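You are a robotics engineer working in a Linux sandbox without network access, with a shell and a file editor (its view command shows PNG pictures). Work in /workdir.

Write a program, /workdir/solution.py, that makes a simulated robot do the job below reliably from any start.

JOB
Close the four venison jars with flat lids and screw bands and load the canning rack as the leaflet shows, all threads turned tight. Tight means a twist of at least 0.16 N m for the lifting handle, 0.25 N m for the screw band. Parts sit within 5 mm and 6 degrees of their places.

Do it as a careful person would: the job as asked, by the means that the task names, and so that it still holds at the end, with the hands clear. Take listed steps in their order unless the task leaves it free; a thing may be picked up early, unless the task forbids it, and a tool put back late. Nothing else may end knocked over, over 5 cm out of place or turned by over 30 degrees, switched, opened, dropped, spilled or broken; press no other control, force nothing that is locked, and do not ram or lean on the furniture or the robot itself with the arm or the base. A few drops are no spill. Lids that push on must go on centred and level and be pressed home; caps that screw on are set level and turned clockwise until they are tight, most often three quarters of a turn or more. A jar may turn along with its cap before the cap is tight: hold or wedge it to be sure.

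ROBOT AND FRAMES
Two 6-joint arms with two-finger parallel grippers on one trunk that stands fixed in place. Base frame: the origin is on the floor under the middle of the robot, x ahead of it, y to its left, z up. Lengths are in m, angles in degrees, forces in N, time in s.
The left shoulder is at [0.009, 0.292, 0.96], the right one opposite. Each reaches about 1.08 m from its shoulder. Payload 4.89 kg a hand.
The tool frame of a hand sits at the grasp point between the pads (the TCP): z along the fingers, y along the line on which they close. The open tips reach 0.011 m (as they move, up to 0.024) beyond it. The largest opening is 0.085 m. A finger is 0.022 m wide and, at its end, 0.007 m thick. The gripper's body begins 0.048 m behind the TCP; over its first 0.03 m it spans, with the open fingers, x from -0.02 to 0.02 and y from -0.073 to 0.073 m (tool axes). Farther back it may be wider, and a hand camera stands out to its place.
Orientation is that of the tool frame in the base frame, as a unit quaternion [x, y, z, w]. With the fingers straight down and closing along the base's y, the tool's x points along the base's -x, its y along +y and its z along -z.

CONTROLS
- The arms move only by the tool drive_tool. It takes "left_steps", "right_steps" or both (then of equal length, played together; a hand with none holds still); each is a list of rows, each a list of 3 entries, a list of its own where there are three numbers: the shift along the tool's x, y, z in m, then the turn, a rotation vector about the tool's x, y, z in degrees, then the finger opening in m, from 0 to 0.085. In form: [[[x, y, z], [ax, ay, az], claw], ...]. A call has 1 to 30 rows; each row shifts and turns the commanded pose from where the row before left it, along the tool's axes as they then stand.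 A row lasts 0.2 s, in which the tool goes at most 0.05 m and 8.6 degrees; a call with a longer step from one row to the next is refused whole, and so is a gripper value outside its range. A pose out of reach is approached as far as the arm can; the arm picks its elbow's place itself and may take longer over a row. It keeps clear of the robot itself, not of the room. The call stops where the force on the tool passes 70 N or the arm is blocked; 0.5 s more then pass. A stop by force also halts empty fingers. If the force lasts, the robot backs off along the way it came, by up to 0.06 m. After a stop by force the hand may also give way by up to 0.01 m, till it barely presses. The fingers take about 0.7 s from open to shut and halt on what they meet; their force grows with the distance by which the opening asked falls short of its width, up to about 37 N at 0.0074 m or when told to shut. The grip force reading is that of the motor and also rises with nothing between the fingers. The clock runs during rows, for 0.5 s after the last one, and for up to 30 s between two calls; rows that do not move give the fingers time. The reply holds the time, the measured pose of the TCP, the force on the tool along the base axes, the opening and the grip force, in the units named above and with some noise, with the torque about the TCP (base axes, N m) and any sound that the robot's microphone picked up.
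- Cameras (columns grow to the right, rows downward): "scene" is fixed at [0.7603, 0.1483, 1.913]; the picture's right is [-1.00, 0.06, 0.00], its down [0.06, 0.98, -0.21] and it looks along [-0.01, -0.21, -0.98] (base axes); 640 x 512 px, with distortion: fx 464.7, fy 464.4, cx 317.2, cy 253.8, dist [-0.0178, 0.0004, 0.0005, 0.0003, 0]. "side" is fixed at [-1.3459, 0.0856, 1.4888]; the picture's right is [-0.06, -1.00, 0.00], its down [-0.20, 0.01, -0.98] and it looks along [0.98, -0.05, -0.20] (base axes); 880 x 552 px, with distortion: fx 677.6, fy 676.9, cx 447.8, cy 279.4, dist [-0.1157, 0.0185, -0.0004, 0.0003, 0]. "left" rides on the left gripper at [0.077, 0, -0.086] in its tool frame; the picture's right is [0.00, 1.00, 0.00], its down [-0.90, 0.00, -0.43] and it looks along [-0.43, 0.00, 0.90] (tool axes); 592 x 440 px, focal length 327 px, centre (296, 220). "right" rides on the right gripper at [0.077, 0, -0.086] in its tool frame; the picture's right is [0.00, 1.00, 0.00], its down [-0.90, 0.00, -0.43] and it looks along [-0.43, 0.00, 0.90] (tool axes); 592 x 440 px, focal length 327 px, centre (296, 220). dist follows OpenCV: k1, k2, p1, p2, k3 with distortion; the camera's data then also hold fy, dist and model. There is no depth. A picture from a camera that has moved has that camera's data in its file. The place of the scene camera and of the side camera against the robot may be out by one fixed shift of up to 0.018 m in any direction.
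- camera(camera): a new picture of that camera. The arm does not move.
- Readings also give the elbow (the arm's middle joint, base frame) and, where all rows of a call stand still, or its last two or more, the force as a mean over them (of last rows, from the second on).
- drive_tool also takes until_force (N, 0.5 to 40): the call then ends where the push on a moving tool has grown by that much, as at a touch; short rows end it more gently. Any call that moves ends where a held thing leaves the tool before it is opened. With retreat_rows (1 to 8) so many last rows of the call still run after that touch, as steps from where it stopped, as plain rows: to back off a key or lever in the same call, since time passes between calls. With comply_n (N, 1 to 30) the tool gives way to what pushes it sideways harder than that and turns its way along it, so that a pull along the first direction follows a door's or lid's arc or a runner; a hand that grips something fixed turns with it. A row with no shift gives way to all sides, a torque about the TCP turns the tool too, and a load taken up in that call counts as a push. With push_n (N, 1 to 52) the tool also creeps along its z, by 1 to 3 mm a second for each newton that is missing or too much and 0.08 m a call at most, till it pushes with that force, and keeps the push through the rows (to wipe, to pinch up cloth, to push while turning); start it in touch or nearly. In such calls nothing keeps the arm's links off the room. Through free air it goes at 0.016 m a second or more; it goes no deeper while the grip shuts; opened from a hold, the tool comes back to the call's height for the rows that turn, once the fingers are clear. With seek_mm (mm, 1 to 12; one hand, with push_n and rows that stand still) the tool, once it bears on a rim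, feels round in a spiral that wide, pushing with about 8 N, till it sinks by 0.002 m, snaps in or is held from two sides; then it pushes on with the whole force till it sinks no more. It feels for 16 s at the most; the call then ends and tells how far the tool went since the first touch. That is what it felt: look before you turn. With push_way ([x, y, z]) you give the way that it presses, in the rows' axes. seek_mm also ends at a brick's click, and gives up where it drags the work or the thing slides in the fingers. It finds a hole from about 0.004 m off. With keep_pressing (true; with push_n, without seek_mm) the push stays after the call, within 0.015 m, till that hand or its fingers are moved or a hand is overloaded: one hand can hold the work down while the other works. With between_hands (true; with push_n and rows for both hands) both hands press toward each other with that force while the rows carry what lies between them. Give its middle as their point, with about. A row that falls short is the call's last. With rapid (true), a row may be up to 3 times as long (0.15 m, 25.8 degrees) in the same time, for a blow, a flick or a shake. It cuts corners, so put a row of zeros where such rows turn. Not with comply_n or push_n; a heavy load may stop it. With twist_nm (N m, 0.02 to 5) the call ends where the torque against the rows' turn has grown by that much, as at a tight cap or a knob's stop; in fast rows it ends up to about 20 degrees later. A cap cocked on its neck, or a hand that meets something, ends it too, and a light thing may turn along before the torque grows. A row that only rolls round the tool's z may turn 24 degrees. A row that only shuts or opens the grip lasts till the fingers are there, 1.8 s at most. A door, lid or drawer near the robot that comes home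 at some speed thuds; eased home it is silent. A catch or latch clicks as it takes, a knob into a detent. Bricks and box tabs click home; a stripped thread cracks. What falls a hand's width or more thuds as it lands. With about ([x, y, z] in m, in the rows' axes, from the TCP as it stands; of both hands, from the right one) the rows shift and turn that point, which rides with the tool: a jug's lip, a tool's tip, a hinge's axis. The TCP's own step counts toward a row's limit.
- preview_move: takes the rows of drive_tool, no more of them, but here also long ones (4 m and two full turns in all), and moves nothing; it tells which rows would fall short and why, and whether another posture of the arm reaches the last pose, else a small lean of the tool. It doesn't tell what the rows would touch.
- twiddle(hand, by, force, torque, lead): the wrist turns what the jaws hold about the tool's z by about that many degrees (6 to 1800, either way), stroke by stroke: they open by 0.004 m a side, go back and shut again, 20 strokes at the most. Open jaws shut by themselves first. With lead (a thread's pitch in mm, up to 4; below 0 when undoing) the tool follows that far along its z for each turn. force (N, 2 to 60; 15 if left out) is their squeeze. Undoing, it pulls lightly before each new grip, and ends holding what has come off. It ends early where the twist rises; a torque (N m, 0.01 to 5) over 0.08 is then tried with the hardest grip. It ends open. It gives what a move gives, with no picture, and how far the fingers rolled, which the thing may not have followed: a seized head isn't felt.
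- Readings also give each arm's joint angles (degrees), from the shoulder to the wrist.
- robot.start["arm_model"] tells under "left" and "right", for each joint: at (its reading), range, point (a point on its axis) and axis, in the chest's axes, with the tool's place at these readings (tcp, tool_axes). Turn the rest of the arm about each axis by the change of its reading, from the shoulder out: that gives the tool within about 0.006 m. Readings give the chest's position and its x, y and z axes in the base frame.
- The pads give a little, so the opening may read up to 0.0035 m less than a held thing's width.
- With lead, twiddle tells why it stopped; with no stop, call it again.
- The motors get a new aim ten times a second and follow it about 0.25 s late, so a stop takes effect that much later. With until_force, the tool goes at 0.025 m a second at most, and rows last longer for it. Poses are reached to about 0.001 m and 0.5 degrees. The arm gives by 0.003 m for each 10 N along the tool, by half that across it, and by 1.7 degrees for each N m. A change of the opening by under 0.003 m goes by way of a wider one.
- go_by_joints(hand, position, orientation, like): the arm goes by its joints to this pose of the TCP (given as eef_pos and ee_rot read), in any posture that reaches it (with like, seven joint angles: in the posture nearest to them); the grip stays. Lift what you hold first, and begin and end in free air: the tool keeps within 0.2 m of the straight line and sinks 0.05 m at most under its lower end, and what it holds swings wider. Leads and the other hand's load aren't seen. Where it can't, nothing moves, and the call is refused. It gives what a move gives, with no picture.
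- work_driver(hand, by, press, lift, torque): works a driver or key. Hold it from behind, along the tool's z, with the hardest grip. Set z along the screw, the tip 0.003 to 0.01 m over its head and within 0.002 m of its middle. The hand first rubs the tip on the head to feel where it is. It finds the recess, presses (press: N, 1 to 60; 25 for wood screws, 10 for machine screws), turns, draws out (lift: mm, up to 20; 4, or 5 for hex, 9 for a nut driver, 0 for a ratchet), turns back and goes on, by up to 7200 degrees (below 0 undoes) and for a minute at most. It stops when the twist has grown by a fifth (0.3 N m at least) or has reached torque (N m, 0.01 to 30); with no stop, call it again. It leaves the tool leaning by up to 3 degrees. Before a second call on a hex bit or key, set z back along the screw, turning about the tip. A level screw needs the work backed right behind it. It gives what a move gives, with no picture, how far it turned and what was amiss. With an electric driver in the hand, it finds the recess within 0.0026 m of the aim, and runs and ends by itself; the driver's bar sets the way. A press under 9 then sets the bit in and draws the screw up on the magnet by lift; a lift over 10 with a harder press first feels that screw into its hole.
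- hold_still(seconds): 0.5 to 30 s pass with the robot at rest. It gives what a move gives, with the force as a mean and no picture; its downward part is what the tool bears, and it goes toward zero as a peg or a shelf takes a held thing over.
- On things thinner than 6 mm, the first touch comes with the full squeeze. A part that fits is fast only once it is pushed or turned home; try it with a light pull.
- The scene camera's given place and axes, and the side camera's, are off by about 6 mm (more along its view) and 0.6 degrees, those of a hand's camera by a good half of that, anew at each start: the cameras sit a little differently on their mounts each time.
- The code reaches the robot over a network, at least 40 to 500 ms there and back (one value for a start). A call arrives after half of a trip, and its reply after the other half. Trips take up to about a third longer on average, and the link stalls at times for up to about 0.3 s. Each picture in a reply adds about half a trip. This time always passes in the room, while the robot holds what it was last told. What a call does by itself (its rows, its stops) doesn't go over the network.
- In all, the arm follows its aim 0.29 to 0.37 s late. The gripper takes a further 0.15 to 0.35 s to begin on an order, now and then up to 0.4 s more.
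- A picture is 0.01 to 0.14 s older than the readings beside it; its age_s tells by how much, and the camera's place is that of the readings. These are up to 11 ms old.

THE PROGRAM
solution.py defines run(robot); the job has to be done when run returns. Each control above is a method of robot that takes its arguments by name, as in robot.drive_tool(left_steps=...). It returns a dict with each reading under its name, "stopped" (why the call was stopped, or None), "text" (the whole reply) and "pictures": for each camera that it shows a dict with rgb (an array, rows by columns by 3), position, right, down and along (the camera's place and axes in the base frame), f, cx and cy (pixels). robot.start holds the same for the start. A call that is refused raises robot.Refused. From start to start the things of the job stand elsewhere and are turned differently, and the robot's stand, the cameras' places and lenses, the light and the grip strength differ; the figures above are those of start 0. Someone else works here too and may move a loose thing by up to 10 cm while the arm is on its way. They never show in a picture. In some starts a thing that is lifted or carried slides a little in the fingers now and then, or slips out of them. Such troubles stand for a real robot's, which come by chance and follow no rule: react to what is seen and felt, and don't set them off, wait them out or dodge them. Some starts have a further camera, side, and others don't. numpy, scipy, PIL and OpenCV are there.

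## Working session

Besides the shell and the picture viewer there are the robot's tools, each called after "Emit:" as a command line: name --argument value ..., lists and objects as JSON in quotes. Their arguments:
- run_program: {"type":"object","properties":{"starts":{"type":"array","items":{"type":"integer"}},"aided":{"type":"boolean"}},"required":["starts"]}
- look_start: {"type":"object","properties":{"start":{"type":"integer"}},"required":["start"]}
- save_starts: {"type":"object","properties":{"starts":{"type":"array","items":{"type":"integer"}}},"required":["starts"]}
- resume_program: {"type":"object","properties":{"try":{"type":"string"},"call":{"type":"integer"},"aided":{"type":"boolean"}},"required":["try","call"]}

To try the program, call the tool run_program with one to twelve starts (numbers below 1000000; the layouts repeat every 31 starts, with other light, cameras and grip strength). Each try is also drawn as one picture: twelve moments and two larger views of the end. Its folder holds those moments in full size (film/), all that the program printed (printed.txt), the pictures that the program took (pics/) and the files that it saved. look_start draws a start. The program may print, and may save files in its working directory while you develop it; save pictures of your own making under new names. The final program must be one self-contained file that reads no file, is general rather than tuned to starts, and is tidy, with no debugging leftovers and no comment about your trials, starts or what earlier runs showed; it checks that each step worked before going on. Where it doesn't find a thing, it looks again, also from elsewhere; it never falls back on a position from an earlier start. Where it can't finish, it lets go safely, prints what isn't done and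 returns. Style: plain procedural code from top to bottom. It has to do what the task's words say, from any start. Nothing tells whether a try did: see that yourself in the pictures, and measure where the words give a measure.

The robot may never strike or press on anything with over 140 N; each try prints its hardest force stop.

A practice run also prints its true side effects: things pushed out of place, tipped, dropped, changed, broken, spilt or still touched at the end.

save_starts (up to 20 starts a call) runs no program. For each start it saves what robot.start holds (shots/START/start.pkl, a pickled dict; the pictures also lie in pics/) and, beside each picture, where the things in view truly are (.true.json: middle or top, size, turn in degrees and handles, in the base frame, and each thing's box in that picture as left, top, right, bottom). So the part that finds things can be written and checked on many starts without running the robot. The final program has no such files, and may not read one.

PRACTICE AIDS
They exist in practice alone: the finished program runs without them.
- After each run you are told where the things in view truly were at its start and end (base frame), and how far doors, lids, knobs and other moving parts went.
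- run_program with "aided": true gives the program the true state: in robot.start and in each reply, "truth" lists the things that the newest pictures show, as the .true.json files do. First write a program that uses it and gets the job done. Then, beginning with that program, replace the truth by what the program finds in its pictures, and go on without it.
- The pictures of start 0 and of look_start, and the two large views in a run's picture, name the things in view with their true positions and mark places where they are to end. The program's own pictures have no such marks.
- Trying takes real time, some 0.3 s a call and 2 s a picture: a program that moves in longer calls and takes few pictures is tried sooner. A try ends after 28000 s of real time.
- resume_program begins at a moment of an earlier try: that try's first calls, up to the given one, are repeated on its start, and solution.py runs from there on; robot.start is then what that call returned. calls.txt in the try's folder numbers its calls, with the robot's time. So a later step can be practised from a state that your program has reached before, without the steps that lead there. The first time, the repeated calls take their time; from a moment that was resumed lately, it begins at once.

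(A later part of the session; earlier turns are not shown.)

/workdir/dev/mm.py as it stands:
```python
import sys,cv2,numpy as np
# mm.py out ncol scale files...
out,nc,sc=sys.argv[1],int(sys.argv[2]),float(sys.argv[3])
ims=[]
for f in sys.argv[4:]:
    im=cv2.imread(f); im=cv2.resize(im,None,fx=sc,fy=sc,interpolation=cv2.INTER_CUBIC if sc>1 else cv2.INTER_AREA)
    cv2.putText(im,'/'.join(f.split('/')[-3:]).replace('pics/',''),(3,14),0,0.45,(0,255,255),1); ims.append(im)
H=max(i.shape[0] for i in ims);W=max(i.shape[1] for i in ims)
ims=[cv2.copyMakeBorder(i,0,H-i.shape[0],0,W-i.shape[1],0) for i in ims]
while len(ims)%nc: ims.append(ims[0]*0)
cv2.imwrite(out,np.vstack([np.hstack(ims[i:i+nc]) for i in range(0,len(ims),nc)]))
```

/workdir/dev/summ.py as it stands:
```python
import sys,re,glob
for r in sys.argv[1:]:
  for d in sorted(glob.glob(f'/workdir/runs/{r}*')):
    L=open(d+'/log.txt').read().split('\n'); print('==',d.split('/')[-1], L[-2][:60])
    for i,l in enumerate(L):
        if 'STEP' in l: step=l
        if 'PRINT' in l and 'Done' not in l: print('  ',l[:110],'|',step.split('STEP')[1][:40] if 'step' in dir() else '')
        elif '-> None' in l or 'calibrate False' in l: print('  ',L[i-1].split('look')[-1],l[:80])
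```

Emit:
run_program --starts '[22,23,24,25,26,27,28,29,30,47,50,51]' --aided true

```text
start 22: the program ran to its end; ended at 1448 s after 693 calls; force stops 0; side effects: none; picture: runs/028_start22/film.png
truly, at the start (base frame, m): canning rack middle [0.571, 0.121, 0.938], turned -46.0 degrees; venison jar middle [0.397, 0.197, 0.96], turned -51.0 degrees; flat lid middle [0.889, 0.031, 0.932], turned -43.0 degrees; venison jar middle [0.501, 0.279, 0.96], turned 28.0 degrees; flat lid middle [0.951, -0.028, 0.932], turned -43.0 degrees; venison jar middle [0.395, 0.359, 0.96], turned 116.0 degrees; flat lid middle [0.828, -0.033, 0.932], turned -43.0 degrees; venison jar middle [0.588, 0.432, 0.96], turned 164.0 degrees; flat lid middle [0.891, -0.092, 0.932], turned -43.0 degrees; lifting handle middle [0.637, 0.272, 0.923], turned 44.0 degrees; screw band middle [0.63, -0.047, 0.922], turned 125.0 degrees; screw band middle [0.71, -0.122, 0.922], turned -37.0 degrees; screw band middle [0.801, -0.166, 0.922], turned -14.0 degrees; screw band middle [0.782, 0.067, 0.922], turned -29.0 degrees; steel mixing bowl middle [0.792, 0.368, 0.976], turned -45.0 degrees
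truly, at the end (base frame, m): canning rack middle [0.571, 0.121, 0.938], turned -46.0 degrees; venison jar middle [0.572, 0.057, 0.966], turned -90.0 degrees; flat lid middle [0.571, 0.057, 1.011], turned -93.0 degrees; venison jar middle [0.638, 0.119, 0.966], turned -26.0 degrees; flat lid middle [0.508, 0.123, 1.011], turned -86.0 degrees; venison jar middle [0.573, 0.187, 0.966], turned 47.0 degrees; flat lid middle [0.638, 0.119, 1.011], turned -77.0 degrees; venison jar middle [0.508, 0.123, 0.966], turned 95.0 degrees; flat lid middle [0.573, 0.188, 1.011], turned -75.0 degrees; lifting handle middle [0.571, 0.121, 1.009], turned -134.0 degrees; screw band middle [0.638, 0.119, 1.008], turned 6.0 degrees; screw band middle [0.573, 0.187, 1.008], turned -163.0 degrees; screw band middle [0.508, 0.123, 1.008], turned -131.0 degrees; screw band middle [0.572, 0.057, 1.008], turned -164.0 degrees
[1448.4] Done.

start 23: the program ran to its end; ended at 952 s after 152 calls; force stops 0; side effects: none; picture: runs/028_start23/film.png
truly, at the start (base frame, m): canning rack middle [0.526, 0.009, 0.938], turned -46.0 degrees; venison jar middle [0.392, 0.101, 0.96], turned -52.0 degrees; flat lid middle [0.806, -0.106, 0.932], turned -39.0 degrees; venison jar middle [0.492, 0.21, 0.96], turned 44.0 degrees; flat lid middle [0.873, -0.16, 0.932], turned -39.0 degrees; venison jar middle [0.306, 0.128, 0.96], turned -137.0 degrees; flat lid middle [0.751, -0.174, 0.932], turned -39.0 degrees; venison jar middle [0.517, 0.369, 0.96], turned 163.0 degrees; flat lid middle [0.818, -0.228, 0.932], turned -39.0 degrees; lifting handle middle [0.604, 0.167, 0.923], turned 54.0 degrees; screw band middle [0.609, -0.158, 0.922], turned -40.0 degrees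; screw band middle [0.678, -0.251, 0.922], turned -44.0 degrees; screw band middle [0.742, -0.311, 0.922], turned -43.0 degrees; screw band middle [0.671, -0.07, 0.922], turned -42.0 degrees; steel mixing bowl middle [0.757, 0.262, 0.976], turned -45.0 degrees; ribbed draining board middle [0.812, -0.167, 0.922], turned -39.0 degrees
truly, at the end (base frame, m): canning rack middle [0.526, 0.009, 0.938], turned -46.0 degrees; venison jar middle [0.392, 0.101, 0.96], turned -52.0 degrees; flat lid middle [0.806, -0.106, 0.932], turned -39.0 degrees; venison jar middle [0.492, 0.21, 0.96], turned 44.0 degrees; flat lid middle [0.873, -0.16, 0.932], turned -39.0 degrees; venison jar middle [0.306, 0.128, 0.96], turned -137.0 degrees; flat lid middle [0.751, -0.174, 0.932], turned -39.0 degrees; venison jar middle [0.517, 0.369, 0.96], turned 163.0 degrees; flat lid middle [0.818, -0.228, 0.932], turned -39.0 degrees; lifting handle middle [0.604, 0.167, 0.923], turned 54.0 degrees; screw band middle [0.609, -0.158, 0.922], turned -40.0 degrees; screw band middle [0.678, -0.251, 0.922], turned -44.0 degrees; screw band middle [0.742, -0.311, 0.922], turned -43.0 degrees; screw band middle [0.671, -0.07, 0.922], turned -42.0 degrees; steel mixing bowl middle [0.757, 0.262, 0.976], turned -45.0 degrees; measuring jug middle [0.629, 0.587, 0.986], turned 115.0 degrees
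[951.4] Nothing is done: no loose lid is to be seen.

start 24: the program ran to its end; ended at 1543 s after 700 calls; force stops 0; side effects: none; picture: runs/028_start24/film.png
truly, at the start (base frame, m): canning rack middle [0.655, 0.06, 0.938], turned -44.0 degrees; venison jar middle [0.451, 0.129, 0.96], turned -56.0 degrees; flat lid middle [0.931, -0.06, 0.932], turned -59.0 degrees; venison jar middle [0.54, 0.179, 0.96], turned 16.0 degrees; flat lid middle [0.975, -0.133, 0.932], turned -59.0 degrees; venison jar middle [0.489, 0.271, 0.96], turned 67.0 degrees; flat lid middle [0.855, -0.105, 0.932], turned -59.0 degrees; venison jar middle [0.662, 0.386, 0.96], turned -171.0 degrees; flat lid middle [0.9, -0.179, 0.932], turned -59.0 degrees; lifting handle middle [0.716, 0.207, 0.923], turned 43.0 degrees; screw band middle [0.71, -0.1, 0.922], turned -44.0 degrees; screw band middle [0.772, -0.21, 0.922], turned -43.0 degrees; screw band middle [0.838, -0.269, 0.922], turned 123.0 degrees; screw band middle [0.785, -0.031, 0.922], turned -51.0 degrees
truly, at the end (base frame, m): canning rack middle [0.655, 0.06, 0.938], turned -44.0 degrees; venison jar middle [0.658, -0.004, 0.966], turned -84.0 degrees; flat lid middle [0.658, -0.004, 1.011], turned -108.0 degrees; venison jar middle [0.722, 0.062, 0.966], turned -20.0 degrees; flat lid middle [0.591, 0.06, 1.011], turned -91.0 degrees; venison jar middle [0.656, 0.126, 0.966], turned 18.0 degrees; flat lid middle [0.722, 0.062, 1.011], turned -97.0 degrees; venison jar middle [0.591, 0.06, 0.966], turned 127.0 degrees; flat lid middle [0.656, 0.126, 1.011], turned -74.0 degrees; lifting handle middle [0.655, 0.06, 1.009], turned -128.0 degrees; screw band middle [0.722, 0.062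, 1.008], turned 138.0 degrees; screw band middle [0.656, 0.126, 1.008], turned -167.0 degrees; screw band middle [0.591, 0.06, 1.008], turned -2.0 degrees; screw band middle [0.658, -0.004, 1.008], turned 129.0 degrees
[1542.8] Done.

start 25: the program ran to its end; ended at 1418 s after 714 calls; force stops 0; side effects: none; picture: runs/028_start25/film.png
truly, at the start (base frame, m): canning rack middle [0.622, 0.098, 0.938], turned -45.0 degrees; venison jar middle [0.411, 0.176, 0.96], turned -37.0 degrees; flat lid middle [0.889, -0.032, 0.932], turned -50.0 degrees; venison jar middle [0.501, 0.227, 0.96], turned 46.0 degrees; flat lid middle [0.944, -0.097, 0.932], turned -50.0 degrees; venison jar middle [0.415, 0.326, 0.96], turned 171.0 degrees; flat lid middle [0.822, -0.088, 0.932], turned -50.0 degrees; venison jar middle [0.599, 0.433, 0.96], turned 142.0 degrees; flat lid middle [0.877, -0.154, 0.932], turned -50.0 degrees; lifting handle middle [0.681, 0.242, 0.923], turned 43.0 degrees; screw band middle [0.653, -0.097, 0.922], turned -40.0 degrees; screw band middle [0.703, -0.169, 0.922], turned 43.0 degrees; screw band middle [0.8, -0.228, 0.922], turned -41.0 degrees; screw band middle [0.741, -0.023, 0.922], turned -31.0 degrees; steel mixing bowl middle [0.827, 0.332, 0.976], turned -45.0 degrees; ribbed draining board middle [0.883, -0.093, 0.922], turned -50.0 degrees
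truly, at the end (base frame, m): canning rack middle [0.622, 0.098, 0.938], turned -45.0 degrees; venison jar middle [0.622, 0.034, 0.966], turned -72.0 degrees; flat lid middle [0.622, 0.034, 1.011], turned -89.0 degrees; venison jar middle [0.687, 0.099, 0.966], turned 2.0 degrees; flat lid middle [0.558, 0.1, 1.011], turned -80.0 degrees; venison jar middle [0.623, 0.165, 0.966], turned 112.0 degrees; flat lid middle [0.687, 0.1, 1.011], turned -83.0 degrees; venison jar middle [0.559, 0.099, 0.966], turned 74.0 degrees; flat lid middle [0.623, 0.166, 1.011], turned -82.0 degrees; lifting handle middle [0.622, 0.098, 1.009], turned -136.0 degrees; screw band middle [0.687, 0.099, 1.008], turned -171.0 degrees; screw band middle [0.623, 0.165, 1.008], turned -85.0 degrees; screw band middle [0.559, 0.099, 1.008], turned -146.0 degrees; screw band middle [0.622, 0.034, 1.008], turned -167.0 degrees; kitchen scale tare button middle [0.416, 0.735, 0.933], slid to -0.0 (shut 0.0, open 0.002)
truly, parts that move: kitchen scale tare button slides from 0 (shut) to 2 (open) mm: -0 at the start, -0 to -0 on the way, -0 at the end
[1417.8] Done.

start 26: the program ran to its end; ended at 1822 s after 767 calls; force stops 0; side effects: none; picture: runs/028_start26/film.png
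truly, at the start (base frame, m): canning rack middle [0.655, 0.05, 0.938], turned -45.0 degrees; venison jar middle [0.465, 0.104, 0.96], turned -38.0 degrees; flat lid middle [0.902, -0.064, 0.932], turned -44.0 degrees; venison jar middle [0.542, 0.164, 0.96], turned 27.0 degrees; flat lid middle [0.963, -0.124, 0.932], turned -44.0 degrees; venison jar middle [0.418, 0.247, 0.96], turned 13.0 degrees; flat lid middle [0.84, -0.128, 0.932], turned -44.0 degrees; venison jar middle [0.52, 0.35, 0.96], turned -173.0 degrees; flat lid middle [0.902, -0.187, 0.932], turned -44.0 degrees; lifting handle middle [0.716, 0.207, 0.923], turned 43.0 degrees; screw band middle [0.713, -0.126, 0.922], turned -53.0 degrees; screw band middle [0.783, -0.193, 0.922], turned -43.0 degrees; screw band middle [0.842, -0.277, 0.922], turned 43.0 degrees; screw band middle [0.776, -0.06, 0.922], turned -46.0 degrees
truly, at the end (base frame, m): canning rack middle [0.655, 0.05, 0.938], turned -45.0 degrees; venison jar middle [0.657, -0.015, 0.966], turned -66.0 degrees; flat lid middle [0.657, -0.016, 1.011], turned -83.0 degrees; venison jar middle [0.722, 0.051, 0.966], turned -20.0 degrees; flat lid middle [0.591, 0.052, 1.011], turned -94.0 degrees; venison jar middle [0.655, 0.117, 0.966], turned -37.0 degrees; flat lid middle [0.723, 0.051, 1.011], turned -80.0 degrees; venison jar middle [0.591, 0.052, 0.966], turned 125.0 degrees; flat lid middle [0.655, 0.118, 1.011], turned -64.0 degrees; lifting handle middle [0.655, 0.05, 1.009], turned -129.0 degrees; screw band middle [0.722, 0.051, 1.008], turned -168.0 degrees; screw band middle [0.655, 0.117, 1.008], turned -171.0 degrees; screw band middle [0.591, 0.052, 1.008], turned -78.0 degrees; screw band middle [0.657,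 -0.015, 1.008], turned 159.0 degrees
[1821.9] Done.

start 27: the program ran to its end; ended at 1959 s after 776 calls; force stops 0; side effects: none; picture: runs/028_start27/film.png
truly, at the start (base frame, m): canning rack middle [0.622, 0.099, 0.938], turned -45.0 degrees; venison jar middle [0.425, 0.205, 0.96], turned -44.0 degrees; flat lid middle [0.909, -0.003, 0.932], turned -53.0 degrees; venison jar middle [0.53, 0.236, 0.96], turned 15.0 degrees; flat lid middle [0.96, -0.072, 0.932], turned -53.0 degrees; venison jar middle [0.454, 0.311, 0.96], turned 90.0 degrees; flat lid middle [0.838, -0.056, 0.932], turned -53.0 degrees; venison jar middle [0.634, 0.39, 0.96], turned 141.0 degrees; flat lid middle [0.89, -0.125, 0.932], turned -53.0 degrees; lifting handle middle [0.681, 0.242, 0.923], turned 43.0 degrees; screw band middle [0.68, -0.077, 0.922], turned -35.0 degrees; screw band middle [0.772, -0.145, 0.922], turned -62.0 degrees; screw band middle [0.808, -0.246, 0.922], turned 155.0 degrees; screw band middle [0.752, 0.015, 0.922], turned -45.0 degrees; steel mixing bowl middle [0.827, 0.333, 0.976], turned -45.0 degrees
truly, at the end (base frame, m): canning rack middle [0.622, 0.099, 0.938], turned -45.0 degrees; venison jar middle [0.624, 0.034, 0.966], turned -40.0 degrees; flat lid middle [0.624, 0.034, 1.011], turned -104.0 degrees; venison jar middle [0.689, 0.099, 0.966], turned -32.0 degrees; flat lid middle [0.559, 0.1, 1.011], turned -83.0 degrees; venison jar middle [0.624, 0.165, 0.966], turned 33.0 degrees; flat lid middle [0.689, 0.099, 1.011], turned -92.0 degrees; venison jar middle [0.559, 0.1, 0.966], turned 79.0 degrees; flat lid middle [0.624, 0.165, 1.011], turned -84.0 degrees; lifting handle middle [0.622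, 0.099, 1.009], turned -133.0 degrees; screw band middle [0.624, 0.034, 1.008], turned -154.0 degrees; screw band middle [0.624, 0.165, 1.008], turned -108.0 degrees; screw band middle [0.559, 0.1, 1.008], turned 35.0 degrees; screw band middle [0.689, 0.099, 1.008], turned 70.0 degrees
[1096.2] While screwing a band on: the band is not centred on its jar.
[1139.4] While screwing a band on: a band is no longer where it was.
[1222.6] While screwing a band on: the band is not centred on its jar.
[1959.1] Done.

start 28: the program ran to its end; ended at 1507 s after 725 calls; force stops 0; side effects: none; picture: runs/028_start28/film.png
truly, at the start (base frame, m): canning rack middle [0.574, 0.129, 0.938], turned -49.0 degrees; venison jar middle [0.378, 0.188, 0.96], turned -31.0 degrees; flat lid middle [0.849, 0.016, 0.932], turned -37.0 degrees; venison jar middle [0.451, 0.246, 0.96], turned 23.0 degrees; flat lid middle [0.918, -0.036, 0.932], turned -37.0 degrees; venison jar middle [0.397, 0.334, 0.96], turned -85.0 degrees; flat lid middle [0.796, -0.054, 0.932], turned -37.0 degrees; venison jar middle [0.454, 0.444, 0.96], turned -158.0 degrees; flat lid middle [0.864, -0.106, 0.932], turned -37.0 degrees; lifting handle middle [0.645, 0.277, 0.923], turned 43.0 degrees; screw band middle [0.64, -0.068, 0.922], turned -62.0 degrees; screw band middle [0.713, -0.12, 0.922], turned -40.0 degrees; screw band middle [0.796, -0.183, 0.922], turned -54.0 degrees; screw band middle [0.721, 0.034, 0.922], turned -37.0 degrees; steel mixing bowl middle [0.792, 0.368, 0.976], turned -45.0 degrees
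truly, at the end (base frame, m): canning rack middle [0.575, 0.13, 0.938], turned -49.0 degrees; venison jar middle [0.57, 0.064, 0.966], turned -68.0 degrees; flat lid middle [0.57, 0.065, 1.011], turned -75.0 degrees; venison jar middle [0.64, 0.128, 0.966], turned -107.0 degrees; flat lid middle [0.509, 0.134, 1.011], turned -66.0 degrees; venison jar middle [0.58, 0.194, 0.966], turned -148.0 degrees; flat lid middle [0.64, 0.128, 1.011], turned -72.0 degrees; venison jar middle [0.509, 0.134, 0.966], turned 123.0 degrees; flat lid middle [0.579, 0.194, 1.011], turned -53.0 degrees; lifting handle middle [0.575, 0.13, 1.009], turned -133.0 degrees; screw band middle [0.57, 0.064, 1.008], turned 165.0 degrees; screw band middle [0.58, 0.194, 1.008], turned -165.0 degrees; screw band middle [0.509, 0.134, 1.008], turned -172.0 degrees; screw band middle [0.64, 0.128, 1.008], turned -158.0 degrees
[1506.7] Done.

start 29: the program ran to its end; ended at 1414 s after 729 calls; force stops 0; side effects: none; picture: runs/028_start29/film.png
truly, at the start (base frame, m): canning rack middle [0.657, -0.008, 0.938], turned -45.0 degrees; venison jar middle [0.407, 0.077, 0.96], turned -33.0 degrees; flat lid middle [0.925, -0.099, 0.932], turned -39.0 degrees; venison jar middle [0.516, 0.097, 0.96], turned 47.0 degrees; flat lid middle [0.992, -0.153, 0.932], turned -39.0 degrees; venison jar middle [0.483, 0.191, 0.96], turned 77.0 degrees; flat lid middle [0.87, -0.167, 0.932], turned -39.0 degrees; venison jar middle [0.618, 0.253, 0.96], turned 174.0 degrees; flat lid middle [0.936, -0.222, 0.932], turned -39.0 degrees; lifting handle middle [0.716, 0.136, 0.923], turned 43.0 degrees; screw band middle [0.709, -0.193, 0.922], turned 26.0 degrees; screw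 band middle [0.793, -0.243, 0.922], turned 62.0 degrees; screw band middle [0.842, -0.343, 0.922], turned -46.0 degrees; screw band middle [0.809, -0.076, 0.922], turned -47.0 degrees; steel mixing bowl middle [0.863, 0.227, 0.976], turned -45.0 degrees
truly, at the end (base frame, m): canning rack middle [0.657, -0.007, 0.938], turned -45.0 degrees; venison jar middle [0.658, 0.059, 0.966], turned -55.0 degrees; flat lid middle [0.658, -0.074, 1.011], turned -78.0 degrees; venison jar middle [0.724, -0.007, 0.966], turned 21.0 degrees; flat lid middle [0.594, -0.006, 1.011], turned -88.0 degrees; venison jar middle [0.594, -0.006, 0.966], turned 36.0 degrees; flat lid middle [0.724, -0.007, 1.011], turned -74.0 degrees; venison jar middle [0.658, -0.074, 0.966], turned 128.0 degrees; flat lid middle [0.658, 0.059, 1.011], turned -72.0 degrees; lifting handle middle [0.657, -0.007, 1.009], turned -130.0 degrees; screw band middle [0.724, -0.007, 1.008], turned -102.0 degrees; screw band middle [0.658, 0.059, 1.008], turned -65.0 degrees; screw band middle [0.594, -0.006, 1.008], turned -166.0 degrees; screw band middle [0.658, -0.074, 1.008], turned 118.0 degrees; kitchen scale tare button middle [0.452, 0.629, 0.933], slid to -0.0 (shut 0.0, open 0.002); kitchen scale middle [0.473, 0.729, 0.923], turned -45.0 degrees
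truly, parts that move: kitchen scale tare button slides from 0 (shut) to 2 (open) mm: -0 at the start, -0 to -0 on the way, -0 at the end
[1413.5] Done.

start 30: the program ran to its end; ended at 1503 s after 739 calls; force stops 0; side effects: none; picture: runs/028_start30/film.png
truly, at the start (base frame, m): canning rack middle [0.657, 0.063, 0.938], turned -45.0 degrees; venison jar middle [0.485, 0.13, 0.96], turned -50.0 degrees; flat lid middle [0.929, -0.056, 0.932], turned -43.0 degrees; venison jar middle [0.585, 0.218, 0.96], turned 25.0 degrees; flat lid middle [0.992, -0.115, 0.932], turned -43.0 degrees; venison jar middle [0.471, 0.287, 0.96], turned 100.0 degrees; flat lid middle [0.869, -0.12, 0.932], turned -43.0 degrees; venison jar middle [0.615, 0.362, 0.96], turned 136.0 degrees; flat lid middle [0.932, -0.179, 0.932], turned -43.0 degrees; lifting handle middle [0.713, 0.211, 0.923], turned 46.0 degrees; screw band middle [0.693, -0.124, 0.922], turned -61.0 degrees; screw band middle [0.75, -0.208, 0.922], turned -161.0 degrees; screw band middle [0.852, -0.256, 0.922], turned 45.0 degrees; screw band middle [0.804, -0.037, 0.922], turned -37.0 degrees; steel mixing bowl middle [0.863, 0.297, 0.976], turned -45.0 degrees
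truly, at the end (base frame, m): canning rack middle [0.657, 0.063, 0.938], turned -45.0 degrees; venison jar middle [0.658, 0.0, 0.966], turned -82.0 degrees; flat lid middle [0.657, 0.001, 1.011], turned -94.0 degrees; venison jar middle [0.723, 0.064, 0.966], turned -18.0 degrees; flat lid middle [0.594, 0.064, 1.011], turned -51.0 degrees; venison jar middle [0.659, 0.128, 0.966], turned 47.0 degrees; flat lid middle [0.723, 0.064, 1.011], turned -80.0 degrees; venison jar middle [0.594, 0.064, 0.966], turned 101.0 degrees; flat lid middle [0.659, 0.127, 1.011], turned -78.0 degrees; lifting handle middle [0.657, 0.063, 1.009], turned -133.0 degrees; screw band middle [0.723, 0.064, 1.008], turned 167.0 degrees; screw band middle [0.659, 0.128, 1.008], turned 66.0 degrees; screw band middle [0.594, 0.064, 1.008], turned -66.0 degrees; screw band middle [0.658, 0.0, 1.008], turned -172.0 degrees
[1503.4] Done.

start 47: the program ran to its end; ended at 1499 s after 700 calls; force stops 0; side effects: none; picture: runs/028_start47/film.png
truly, at the start (base frame, m): canning rack middle [0.64, 0.056, 0.938], turned -42.0 degrees; venison jar middle [0.463, 0.111, 0.96], turned -52.0 degrees; flat lid middle [0.925, -0.053, 0.932], turned -52.0 degrees; venison jar middle [0.542, 0.189, 0.96], turned 29.0 degrees; flat lid middle [0.977, -0.121, 0.932], turned -52.0 degrees; venison jar middle [0.482, 0.272, 0.96], turned 99.0 degrees; flat lid middle [0.855, -0.107, 0.932], turned -52.0 degrees; venison jar middle [0.634, 0.388, 0.96], turned 139.0 degrees; flat lid middle [0.908, -0.175, 0.932], turned -52.0 degrees; lifting handle middle [0.716, 0.206, 0.923], turned 43.0 degrees; screw band middle [0.697, -0.118, 0.922], turned -59.0 degrees; screw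 band middle [0.766, -0.211, 0.922], turned -60.0 degrees; screw band middle [0.841, -0.262, 0.922], turned -52.0 degrees; screw band middle [0.787, -0.024, 0.922], turned -36.0 degrees
truly, at the end (base frame, m): canning rack middle [0.64, 0.056, 0.938], turned -43.0 degrees; venison jar middle [0.644, -0.009, 0.966], turned -82.0 degrees; flat lid middle [0.644, -0.009, 1.011], turned -103.0 degrees; venison jar middle [0.705, 0.06, 0.966], turned -13.0 degrees; flat lid middle [0.576, 0.055, 1.011], turned -85.0 degrees; venison jar middle [0.637, 0.123, 0.966], turned 51.0 degrees; flat lid middle [0.705, 0.06, 1.011], turned -94.0 degrees; venison jar middle [0.576, 0.055, 0.966], turned 76.0 degrees; flat lid middle [0.637, 0.123, 1.011], turned -67.0 degrees; lifting handle middle [0.64, 0.056, 1.009], turned -130.0 degrees; screw band middle [0.705, 0.06, 1.008], turned 177.0 degrees; screw band middle [0.637, 0.123, 1.008], turned 175.0 degrees; screw band middle [0.576, 0.055, 1.008], turned 179.0 degrees; screw band middle [0.644, -0.009, 1.008], turned -175.0 degrees
[397.9] While loading a jar: a jar is no longer where it was.
[1498.9] Done.

start 50: the program ran to its end; ended at 1490 s after 749 calls; force stops 0; side effects: none; picture: runs/028_start50/film.png
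truly, at the start (base frame, m): canning rack middle [0.636, 0.033, 0.938], turned -43.0 degrees; venison jar middle [0.479, 0.143, 0.96], turned -11.0 degrees; flat lid middle [0.922, -0.054, 0.932], turned -37.0 degrees; venison jar middle [0.572, 0.205, 0.96], turned 26.0 degrees; flat lid middle [0.991, -0.106, 0.932], turned -37.0 degrees; venison jar middle [0.471, 0.285, 0.96], turned 87.0 degrees; flat lid middle [0.869, -0.124, 0.932], turned -37.0 degrees; venison jar middle [0.61, 0.329, 0.96], turned 151.0 degrees; flat lid middle [0.938, -0.176, 0.932], turned -37.0 degrees; lifting handle middle [0.721, 0.168, 0.923], turned 43.0 degrees; screw band middle [0.718, -0.113, 0.922], turned -66.0 degrees; screw band middle [0.762, -0.214, 0.922], turned -44.0 degrees; screw band middle [0.842, -0.289, 0.922], turned -118.0 degrees; screw band middle [0.792, -0.038, 0.922], turned -52.0 degrees
truly, at the end (base frame, m): canning rack middle [0.636, 0.034, 0.938], turned -44.0 degrees; venison jar middle [0.64, -0.03, 0.966], turned -36.0 degrees; flat lid middle [0.64, -0.029, 1.011], turned -84.0 degrees; venison jar middle [0.703, 0.035, 0.966], turned -13.0 degrees; flat lid middle [0.573, 0.033, 1.011], turned -84.0 degrees; venison jar middle [0.636, 0.101, 0.966], turned 39.0 degrees; flat lid middle [0.703, 0.036, 1.011], turned -73.0 degrees; venison jar middle [0.573, 0.033, 0.966], turned 97.0 degrees; flat lid middle [0.635, 0.101, 1.011], turned -68.0 degrees; lifting handle middle [0.636, 0.034, 1.009], turned -130.0 degrees; screw band middle [0.703, 0.035, 1.008], turned 116.0 degrees; screw band middle [0.636, 0.101, 1.008], turned -161.0 degrees; screw band middle [0.573, 0.033, 1.008], turned 126.0 degrees; screw band middle [0.64,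 -0.03, 1.008], turned 130.0 degrees
[966.2] While screwing a band on: a band is no longer where it was.
[1489.8] Done.

start 51: the program ran to its end; ended at 1658 s after 807 calls; force stops 0; side effects: none; picture: runs/028_start51/film.png
truly, at the start (base frame, m): canning rack middle [0.567, 0.115, 0.938], turned -49.0 degrees; venison jar middle [0.407, 0.192, 0.96], turned -50.0 degrees; flat lid middle [0.876, 0.033, 0.932], turned -45.0 degrees; venison jar middle [0.472, 0.294, 0.96], turned -9.0 degrees; flat lid middle [0.937, -0.028, 0.932], turned -45.0 degrees; venison jar middle [0.399, 0.498, 0.96], turned -50.0 degrees; flat lid middle [0.814, -0.029, 0.932], turned -45.0 degrees; venison jar middle [0.539, 0.476, 0.96], turned 175.0 degrees; flat lid middle [0.874, -0.09, 0.932], turned -45.0 degrees; lifting handle middle [0.659, 0.255, 0.923], turned 46.0 degrees; screw band middle [0.625, -0.055, 0.922], turned -53.0 degrees; screw band middle [0.687, -0.141, 0.922], turned -45.0 degrees; screw band middle [0.782, -0.176, 0.922], turned 151.0 degrees; screw band middle [0.698, -0.005, 0.922], turned -40.0 degrees; steel mixing bowl middle [0.792, 0.368, 0.976], turned -45.0 degrees
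truly, at the end (base frame, m): canning rack middle [0.567, 0.116, 0.938], turned -49.0 degrees; venison jar middle [0.634, 0.111, 0.966], turned -98.0 degrees; flat lid middle [0.564, 0.051, 1.011], turned -95.0 degrees; venison jar middle [0.564, 0.051, 0.966], turned -66.0 degrees; flat lid middle [0.501, 0.121, 1.011], turned -87.0 degrees; venison jar middle [0.501, 0.121, 0.966], turned -137.0 degrees; flat lid middle [0.633, 0.112, 1.011], turned -79.0 degrees; venison jar middle [0.572, 0.181, 0.966], turned 93.0 degrees; flat lid middle [0.572, 0.182, 1.011], turned -74.0 degrees; lifting handle middle [0.567, 0.116, 1.009], turned -139.0 degrees; screw band middle [0.634, 0.111, 1.008], turned -169.0 degrees; screw band middle [0.572, 0.181, 1.008], turned -167.0 degrees; screw band middle [0.501, 0.121, 1.008], turned 35.0 degrees; screw band middle [0.564, 0.051, 1.008], turned -174.0 degrees; kitchen scale tare button middle [0.381, 0.77, 0.933], slid to -0.0 (shut 0.0, open 0.002)
truly, parts that move: kitchen scale tare button slides from 0 (shut) to 2 (open) mm: -0 at the start, -0 to -0 on the way, -0 at the end
[377.5] While loading a jar: the jar does not sit right in the fingers.
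[456.7] While loading a jar: the jar does not sit right in the fingers.
[536.2] While loading a jar: the jar does not sit right in the fingers.
[1658.2] Done.
```

```bash
cd /workdir; python dev/summ.py 028; echo; grep -v "look" runs/028_start23/log.txt | cut -c1-150 | head -50; for s in 22 24 25 26 27 28 29 30 47 50 51; do grep -m1 STEP runs/028_start$s/log.txt | cut -c1-100; done
```

```text
== 028_start22 [1448.4 2262] PRINT Done.
== 028_start23 [951.4 2003] PRINT Nothing is done: no loose lid is to be se
   [951.4 2003] PRINT Nothing is done: no loose lid is to be seen. |  #631 fitting the handle None [4, 4, 4, 
== 028_start24 [1542.8 2367] PRINT Done.
== 028_start25 [1417.8 2252] PRINT Done.
== 028_start26 [1821.9 2507] PRINT Done.
== 028_start27 [1959.1 2731] PRINT Done.
    v081_right_cover [1096.2 1979]   again band -> None 
   [1096.2 1979] PRINT While screwing a band on: the band is not centred on its jar. |  #404 screwing a band on 2 [3, 3, 2, 2] 
    v084_right_pick [1139.4 2014]   again band -> None 
   [1139.4 2014] PRINT While screwing a band on: a band is no longer where it was. |  #439 screwing a band on 2 [3, 3, 2, 2] 
    v091_right_cover [1222.6 2073]   again band -> None 
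   [1222.6 2073] PRINT While screwing a band on: the band is not centred on its jar. |  #450 screwing a band on 2 [3, 3, 2, 2] 
== 028_start28 [1506.7 2346] PRINT Done.
== 028_start29 [1413.5 2243] PRINT Done.
== 028_start30 [1503.4 2259] PRINT Done.
== 028_start47 [1498.9 2216] PRINT Done.
    v042_left_pick [397.9 1204]   again jar -> None 
   [397.9 1204] PRINT While loading a jar: a jar is no longer where it was. |  #136 loading a jar 3 [1, 1, 1, 0] loose
== 028_start50 [1489.8 2270] PRINT Done.
    v086_right_pick [966.2 1860]   again band -> None 
   [966.2 1860] PRINT While screwing a band on: a band is no longer where it was. |  #461 screwing a band on 3 [3, 3, 3, 2] 
== 028_start51 [1658.2 2342] PRINT Done.
   [377.5 1165] PRINT While loading a jar: the jar does not sit right in the fingers. |  #117 loading a jar 2 [1, 1, 0, 0] loose
   [456.7 1309] PRINT While loading a jar: the jar does not sit right in the fingers. |  #149 loading a jar 2 [1, 1, 0, 0] loose
   [536.2 1416] PRINT While loading a jar: the jar does not sit right in the fingers. |  #181 loading a jar 2 [1, 1, 0, 0] loose

[40.2 42]   again rack -> rack [0.5259 0.0064 0.9441] az -180 tilt 0.0 e 0.70 c 1.00 err [-0.1 -2.6  6.1] ttilt 0 moved [-0.3  0.1  0.4]
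[40.2 43] calibrate True rack [0.5262 0.009  0.9444] az -180 tilt 0.0 e 0.68 c 0.69 err [ 0.2 -0.   6.4] ttilt 0 [-0.0027 -0.0009 -0.0004 -0.1424  0.0
[73.2 76]   again rack -> rack [0.5263 0.0061 0.9434] az -180 tilt 0.0 e 0.70 c 1.00 err [ 0.3 -2.9  5.4] ttilt 0 moved [ 0.1 -2.9 -1. ]
[73.2 78] calibrate True rack [0.5261 0.0089 0.944 ] az -180 tilt 0.0 e 0.67 c 1.00 err [ 0.1 -0.1  6. ] ttilt 0 [-0.0016  0.0002 -0.0008 -0.0141 -0.1
[126.0 453]   scan band [ 0.609  -0.1584  0.9222] az -125 tilt 2.2 e 0.72 c 1.00 err [ 0.  -0.4  0.2] ttilt 0
[126.0 453]   scan band [ 0.6716 -0.0703  0.9226] az -146 tilt 1.6 e 0.70 c 1.00 err [ 0.6 -0.3  0.6] ttilt 0
[126.0 453]   scan band [ 0.6787 -0.2517  0.9209] az -174 tilt 1.4 e 0.67 c 1.00 err [ 0.7 -0.7 -1.1] ttilt 0
[162.1 668]   scan band [ 0.6781 -0.2511  0.9214] az 80 tilt 1.3 e 0.69 c 1.00 err [ 0.1 -0.1 -0.6] ttilt 0
[162.1 668]   scan band [ 0.741  -0.3106  0.9215] az 134 tilt 1.8 e 0.70 c 1.00 err [-1.   0.4 -0.5] ttilt 0
[162.1 668]   scan band [ 0.6716 -0.0698  0.922 ] az -48 tilt 2.2 e 0.69 c 0.61 err [ 0.6  0.2 -0. ] ttilt 0
[162.1 668]   scan band [ 0.6091 -0.1577  0.923 ] az -9 tilt 1.7 e 0.71 c 1.00 err [0.1 0.3 1. ] ttilt 0
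[205.8 836]   scan band [ 0.6715 -0.0705  0.9211] az 93 tilt 0.8 e 0.67 c 1.00 err [ 0.5 -0.5 -0.9] ttilt 0
[205.8 859]   scan handle [0.6039 0.1664 0.9228] az -36 tilt 89.7 e 0.57 c 1.00 err [-0.1 -0.6 -0.2] ttilt 90
[205.8 869]   scan bowl [0.7564 0.2596 1.0386] az 38 tilt 0.9 e 0.68 c 1.00 err [-0.6 -2.4 62.6] ttilt 0
[242.0 949]   scan jar [0.5173 0.3707 0.9587] az 90 tilt 1.3 e 0.51 c 1.00 err [ 0.3  1.7 -1.3] ttilt 0
[242.0 949]   scan jar [0.4917 0.2097 0.9592] az -168 tilt 0.6 e 0.55 c 0.95 err [-0.3 -0.3 -0.8] ttilt 0
[242.0 949]   scan jar [0.3918 0.1002 0.9593] az 125 tilt 0.7 e 0.50 c 0.90 err [-0.2 -0.8 -0.7] ttilt 0
[242.0 1014]   scan handle [0.6043 0.1663 0.9216] az -36 tilt 90.5 e 0.64 c 1.00 err [ 0.3 -0.7 -1.4] ttilt 90
[280.1 1071]   scan jar [0.3061 0.1282 0.9603] az 79 tilt 0.4 e 0.52 c 0.99 err [0.1 0.2 0.3] ttilt 0
[280.1 1071]   scan jar [0.3924 0.1009 0.9595] az 133 tilt 0.4 e 0.56 c 0.98 err [ 0.4 -0.1 -0.5] ttilt 0
[280.1 1071]   scan jar [0.4932 0.2108 0.9603] az 22 tilt 0.9 e 0.43 c 0.87 err [1.2 0.8 0.3] ttilt 0
[318.1 1147]   scan band [ 0.6714 -0.0704  0.92  ] az 122 tilt 0.8 e 0.74 c 1.00 err [ 0.4 -0.4 -2. ] ttilt 0
[318.1 1147]   scan band [ 0.6084 -0.159   0.9197] az 67 tilt 0.6 e 0.70 c 1.00 err [-0.6 -1.  -2.3] ttilt 0
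[318.1 1147]   scan band [ 0.6779 -0.2522  0.9207] az 128 tilt 0.8 e 0.70 c 1.00 err [-0.1 -1.2 -1.3] ttilt 0
[318.1 1150]   scan handle [0.6043 0.1677 0.9214] az -35 tilt 88.7 e 0.57 c 0.81 err [ 0.3  0.7 -1.6] ttilt 90
[357.6 1197]   scan jar [0.4917 0.2106 0.9598] az -144 tilt 0.4 e 0.55 c 1.00 err [-0.3  0.6 -0.2] ttilt 0
[357.6 1197]   scan jar [0.3913 0.1011 0.9599] az 155 tilt 1.3 e 0.51 c 0.94 err [-0.7  0.1 -0.1] ttilt 0
[357.6 1209]   scan handle [0.6045 0.1673 0.9208] az -36 tilt 90.8 e 0.68 c 1.00 err [ 0.5  0.3 -2.2] ttilt 90
[357.6 1209]   scan handle [0.5233 0.2257 0.9196] az 144 tilt 88.6 e 0.54 c 1.00 err [-80.7  58.7  -3.4] ttilt 90
[389.5 1271]   scan jar [0.3923 0.1008 0.9595] az -101 tilt 0.6 e 0.44 c 0.76 err [ 0.3 -0.2 -0.5] ttilt 0
[389.5 1279]   scan band [ 0.6091 -0.1587  0.9204] az -179 tilt 0.6 e 0.71 c 1.00 err [ 0.1 -0.7 -1.6] ttilt 0
[389.5 1279]   scan band [ 0.6722 -0.0701  0.9204] az 174 tilt 1.0 e 0.66 c 1.00 err [ 1.2 -0.1 -1.6] ttilt 0
[389.5 1283]   scan handle [0.6042 0.1662 0.9236] az -36 tilt 89.4 e 0.63 c 0.78 err [ 0.2 -0.8  0.6] ttilt 90
[433.6 1352]   scan handle [0.6039 0.1664 0.9227] az -36 tilt 90.0 e 0.61 c 1.00 err [-0.1 -0.6 -0.3] ttilt 90
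[433.6 1354]   scan bowl [0.7546 0.2615 1.0414] az 8 tilt 1.1 e 0.62 c 1.00 err [-2.4 -0.5 65.4] ttilt 0
[464.1 1399]   scan jar [0.4922 0.2104 0.9593] az 139 tilt 0.4 e 0.57 c 0.96 err [ 0.2  0.4 -0.7] ttilt 0
[464.1 1399]   scan jar [0.3923 0.1006 0.9582] az 86 tilt 0.4 e 0.51 c 0.94 err [ 0.3 -0.4 -1.8] ttilt 0
[464.1 1399]   scan jar [0.3059 0.1276 0.9584] az 47 tilt 0.5 e 0.49 c 0.96 err [-0.1 -0.4 -1.6] ttilt 0
[464.1 1399]   scan jar [0.3058 0.1276 0.9578] az 113 tilt 0.1 e 0.47 c 0.96 err [-0.2 -0.4 -2.2] ttilt 0
[464.1 1399]   scan jar [0.5173 0.3695 0.9605] az -180 tilt 0.3 e 0.53 c 0.80 err [0.3 0.5 0.5] ttilt 0
[464.1 1410]   scan handle [0.6041 0.1667 0.9246] az -36 tilt 92.9 e 0.70 c 1.00 err [ 0.1 -0.3  1.6] ttilt 90
[496.5 1461]   scan band [ 0.6782 -0.2513  0.9216] az 147 tilt 1.2 e 0.73 c 1.00 err [ 0.2 -0.3 -0.4] ttilt 0
[496.5 1461]   scan band [ 0.7412 -0.311   0.9209] az 149 tilt 1.7 e 0.68 c 1.00 err [-0.8  0.  -1.1] ttilt 0
[496.5 1461]   scan band [ 0.6089 -0.158   0.9211] az -57 tilt 2.3 e 0.68 c 0.66 err [-0.1 -0.  -0.9] ttilt 0
[496.5 1461]   scan band [ 0.6715 -0.07    0.922 ] az -108 tilt 2.2 e 0.72 c 0.91 err [0.5 0.  0. ] ttilt 0
[532.7 1523]   scan band [ 0.6715 -0.0693  0.9229] az 39 tilt 2.2 e 0.73 c 1.00 err [0.5 0.7 0.9] ttilt 0
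[532.7 1523]   scan band [ 0.6778 -0.2505  0.9221] az 80 tilt 2.0 e 0.67 c 1.00 err [-0.2  0.5  0.1] ttilt 0
[575.2 1552]   scan jar [0.3921 0.101  0.9602] az -170 tilt 0.2 e 0.54 c 0.95 err [0.1 0.  0.2] ttilt 0
[575.2 1552]   scan jar [0.306  0.1278 0.9601] az -58 tilt 0.2 e 0.51 c 0.86 err [-0.  -0.2  0.1] ttilt 0
[630.4 1617]   scan jar [0.5172 0.369  0.959 ] az 2 tilt 0.4 e 0.55 c 0.98 err [ 0.2 -0.  -1. ] ttilt 0
[255.1 1104] STEP #56 loading a jar 0 [0, 0, 0, 0] loose bababababohajajajajalililili
[255.2 1045] STEP #56 loading a jar 0 [0, 0, 0, 0] loose bababababohajajajajalililili
[248.7 1060] STEP #56 loading a jar 0 [0, 0, 0, 0] loose bababababohajajajajalililili
[257.7 1013] STEP #56 loading a jar 0 [0, 0, 0, 0] loose bababababojajajajalililili
[273.0 1060] STEP #56 loading a jar 0 [0, 0, 0, 0] loose bababababohajajajajalililili
[252.7 1043] STEP #56 loading a jar 0 [0, 0, 0, 0] loose babababahajajajajalililili
[229.2 931] STEP #56 loading a jar 0 [0, 0, 0, 0] loose bababababohajajajajalililili
[240.9 1008] STEP #56 loading a jar 0 [0, 0, 0, 0] loose bababababohajajajajalililili
[230.6 920] STEP #56 loading a jar 0 [0, 0, 0, 0] loose bababababohajajajajalililili
[231.7 962] STEP #56 loading a jar 0 [0, 0, 0, 0] loose bababababohajajajajalililili
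[227.0 933] STEP #56 loading a jar 0 [0, 0, 0, 0] loose babababahajajajalililili
```

```bash
cd /workdir; python dev/mm.py /tmp/a.png 3 1.0 $(ls runs/028_start23/v*survey.png | head -6)
```

```text
(no output)
```

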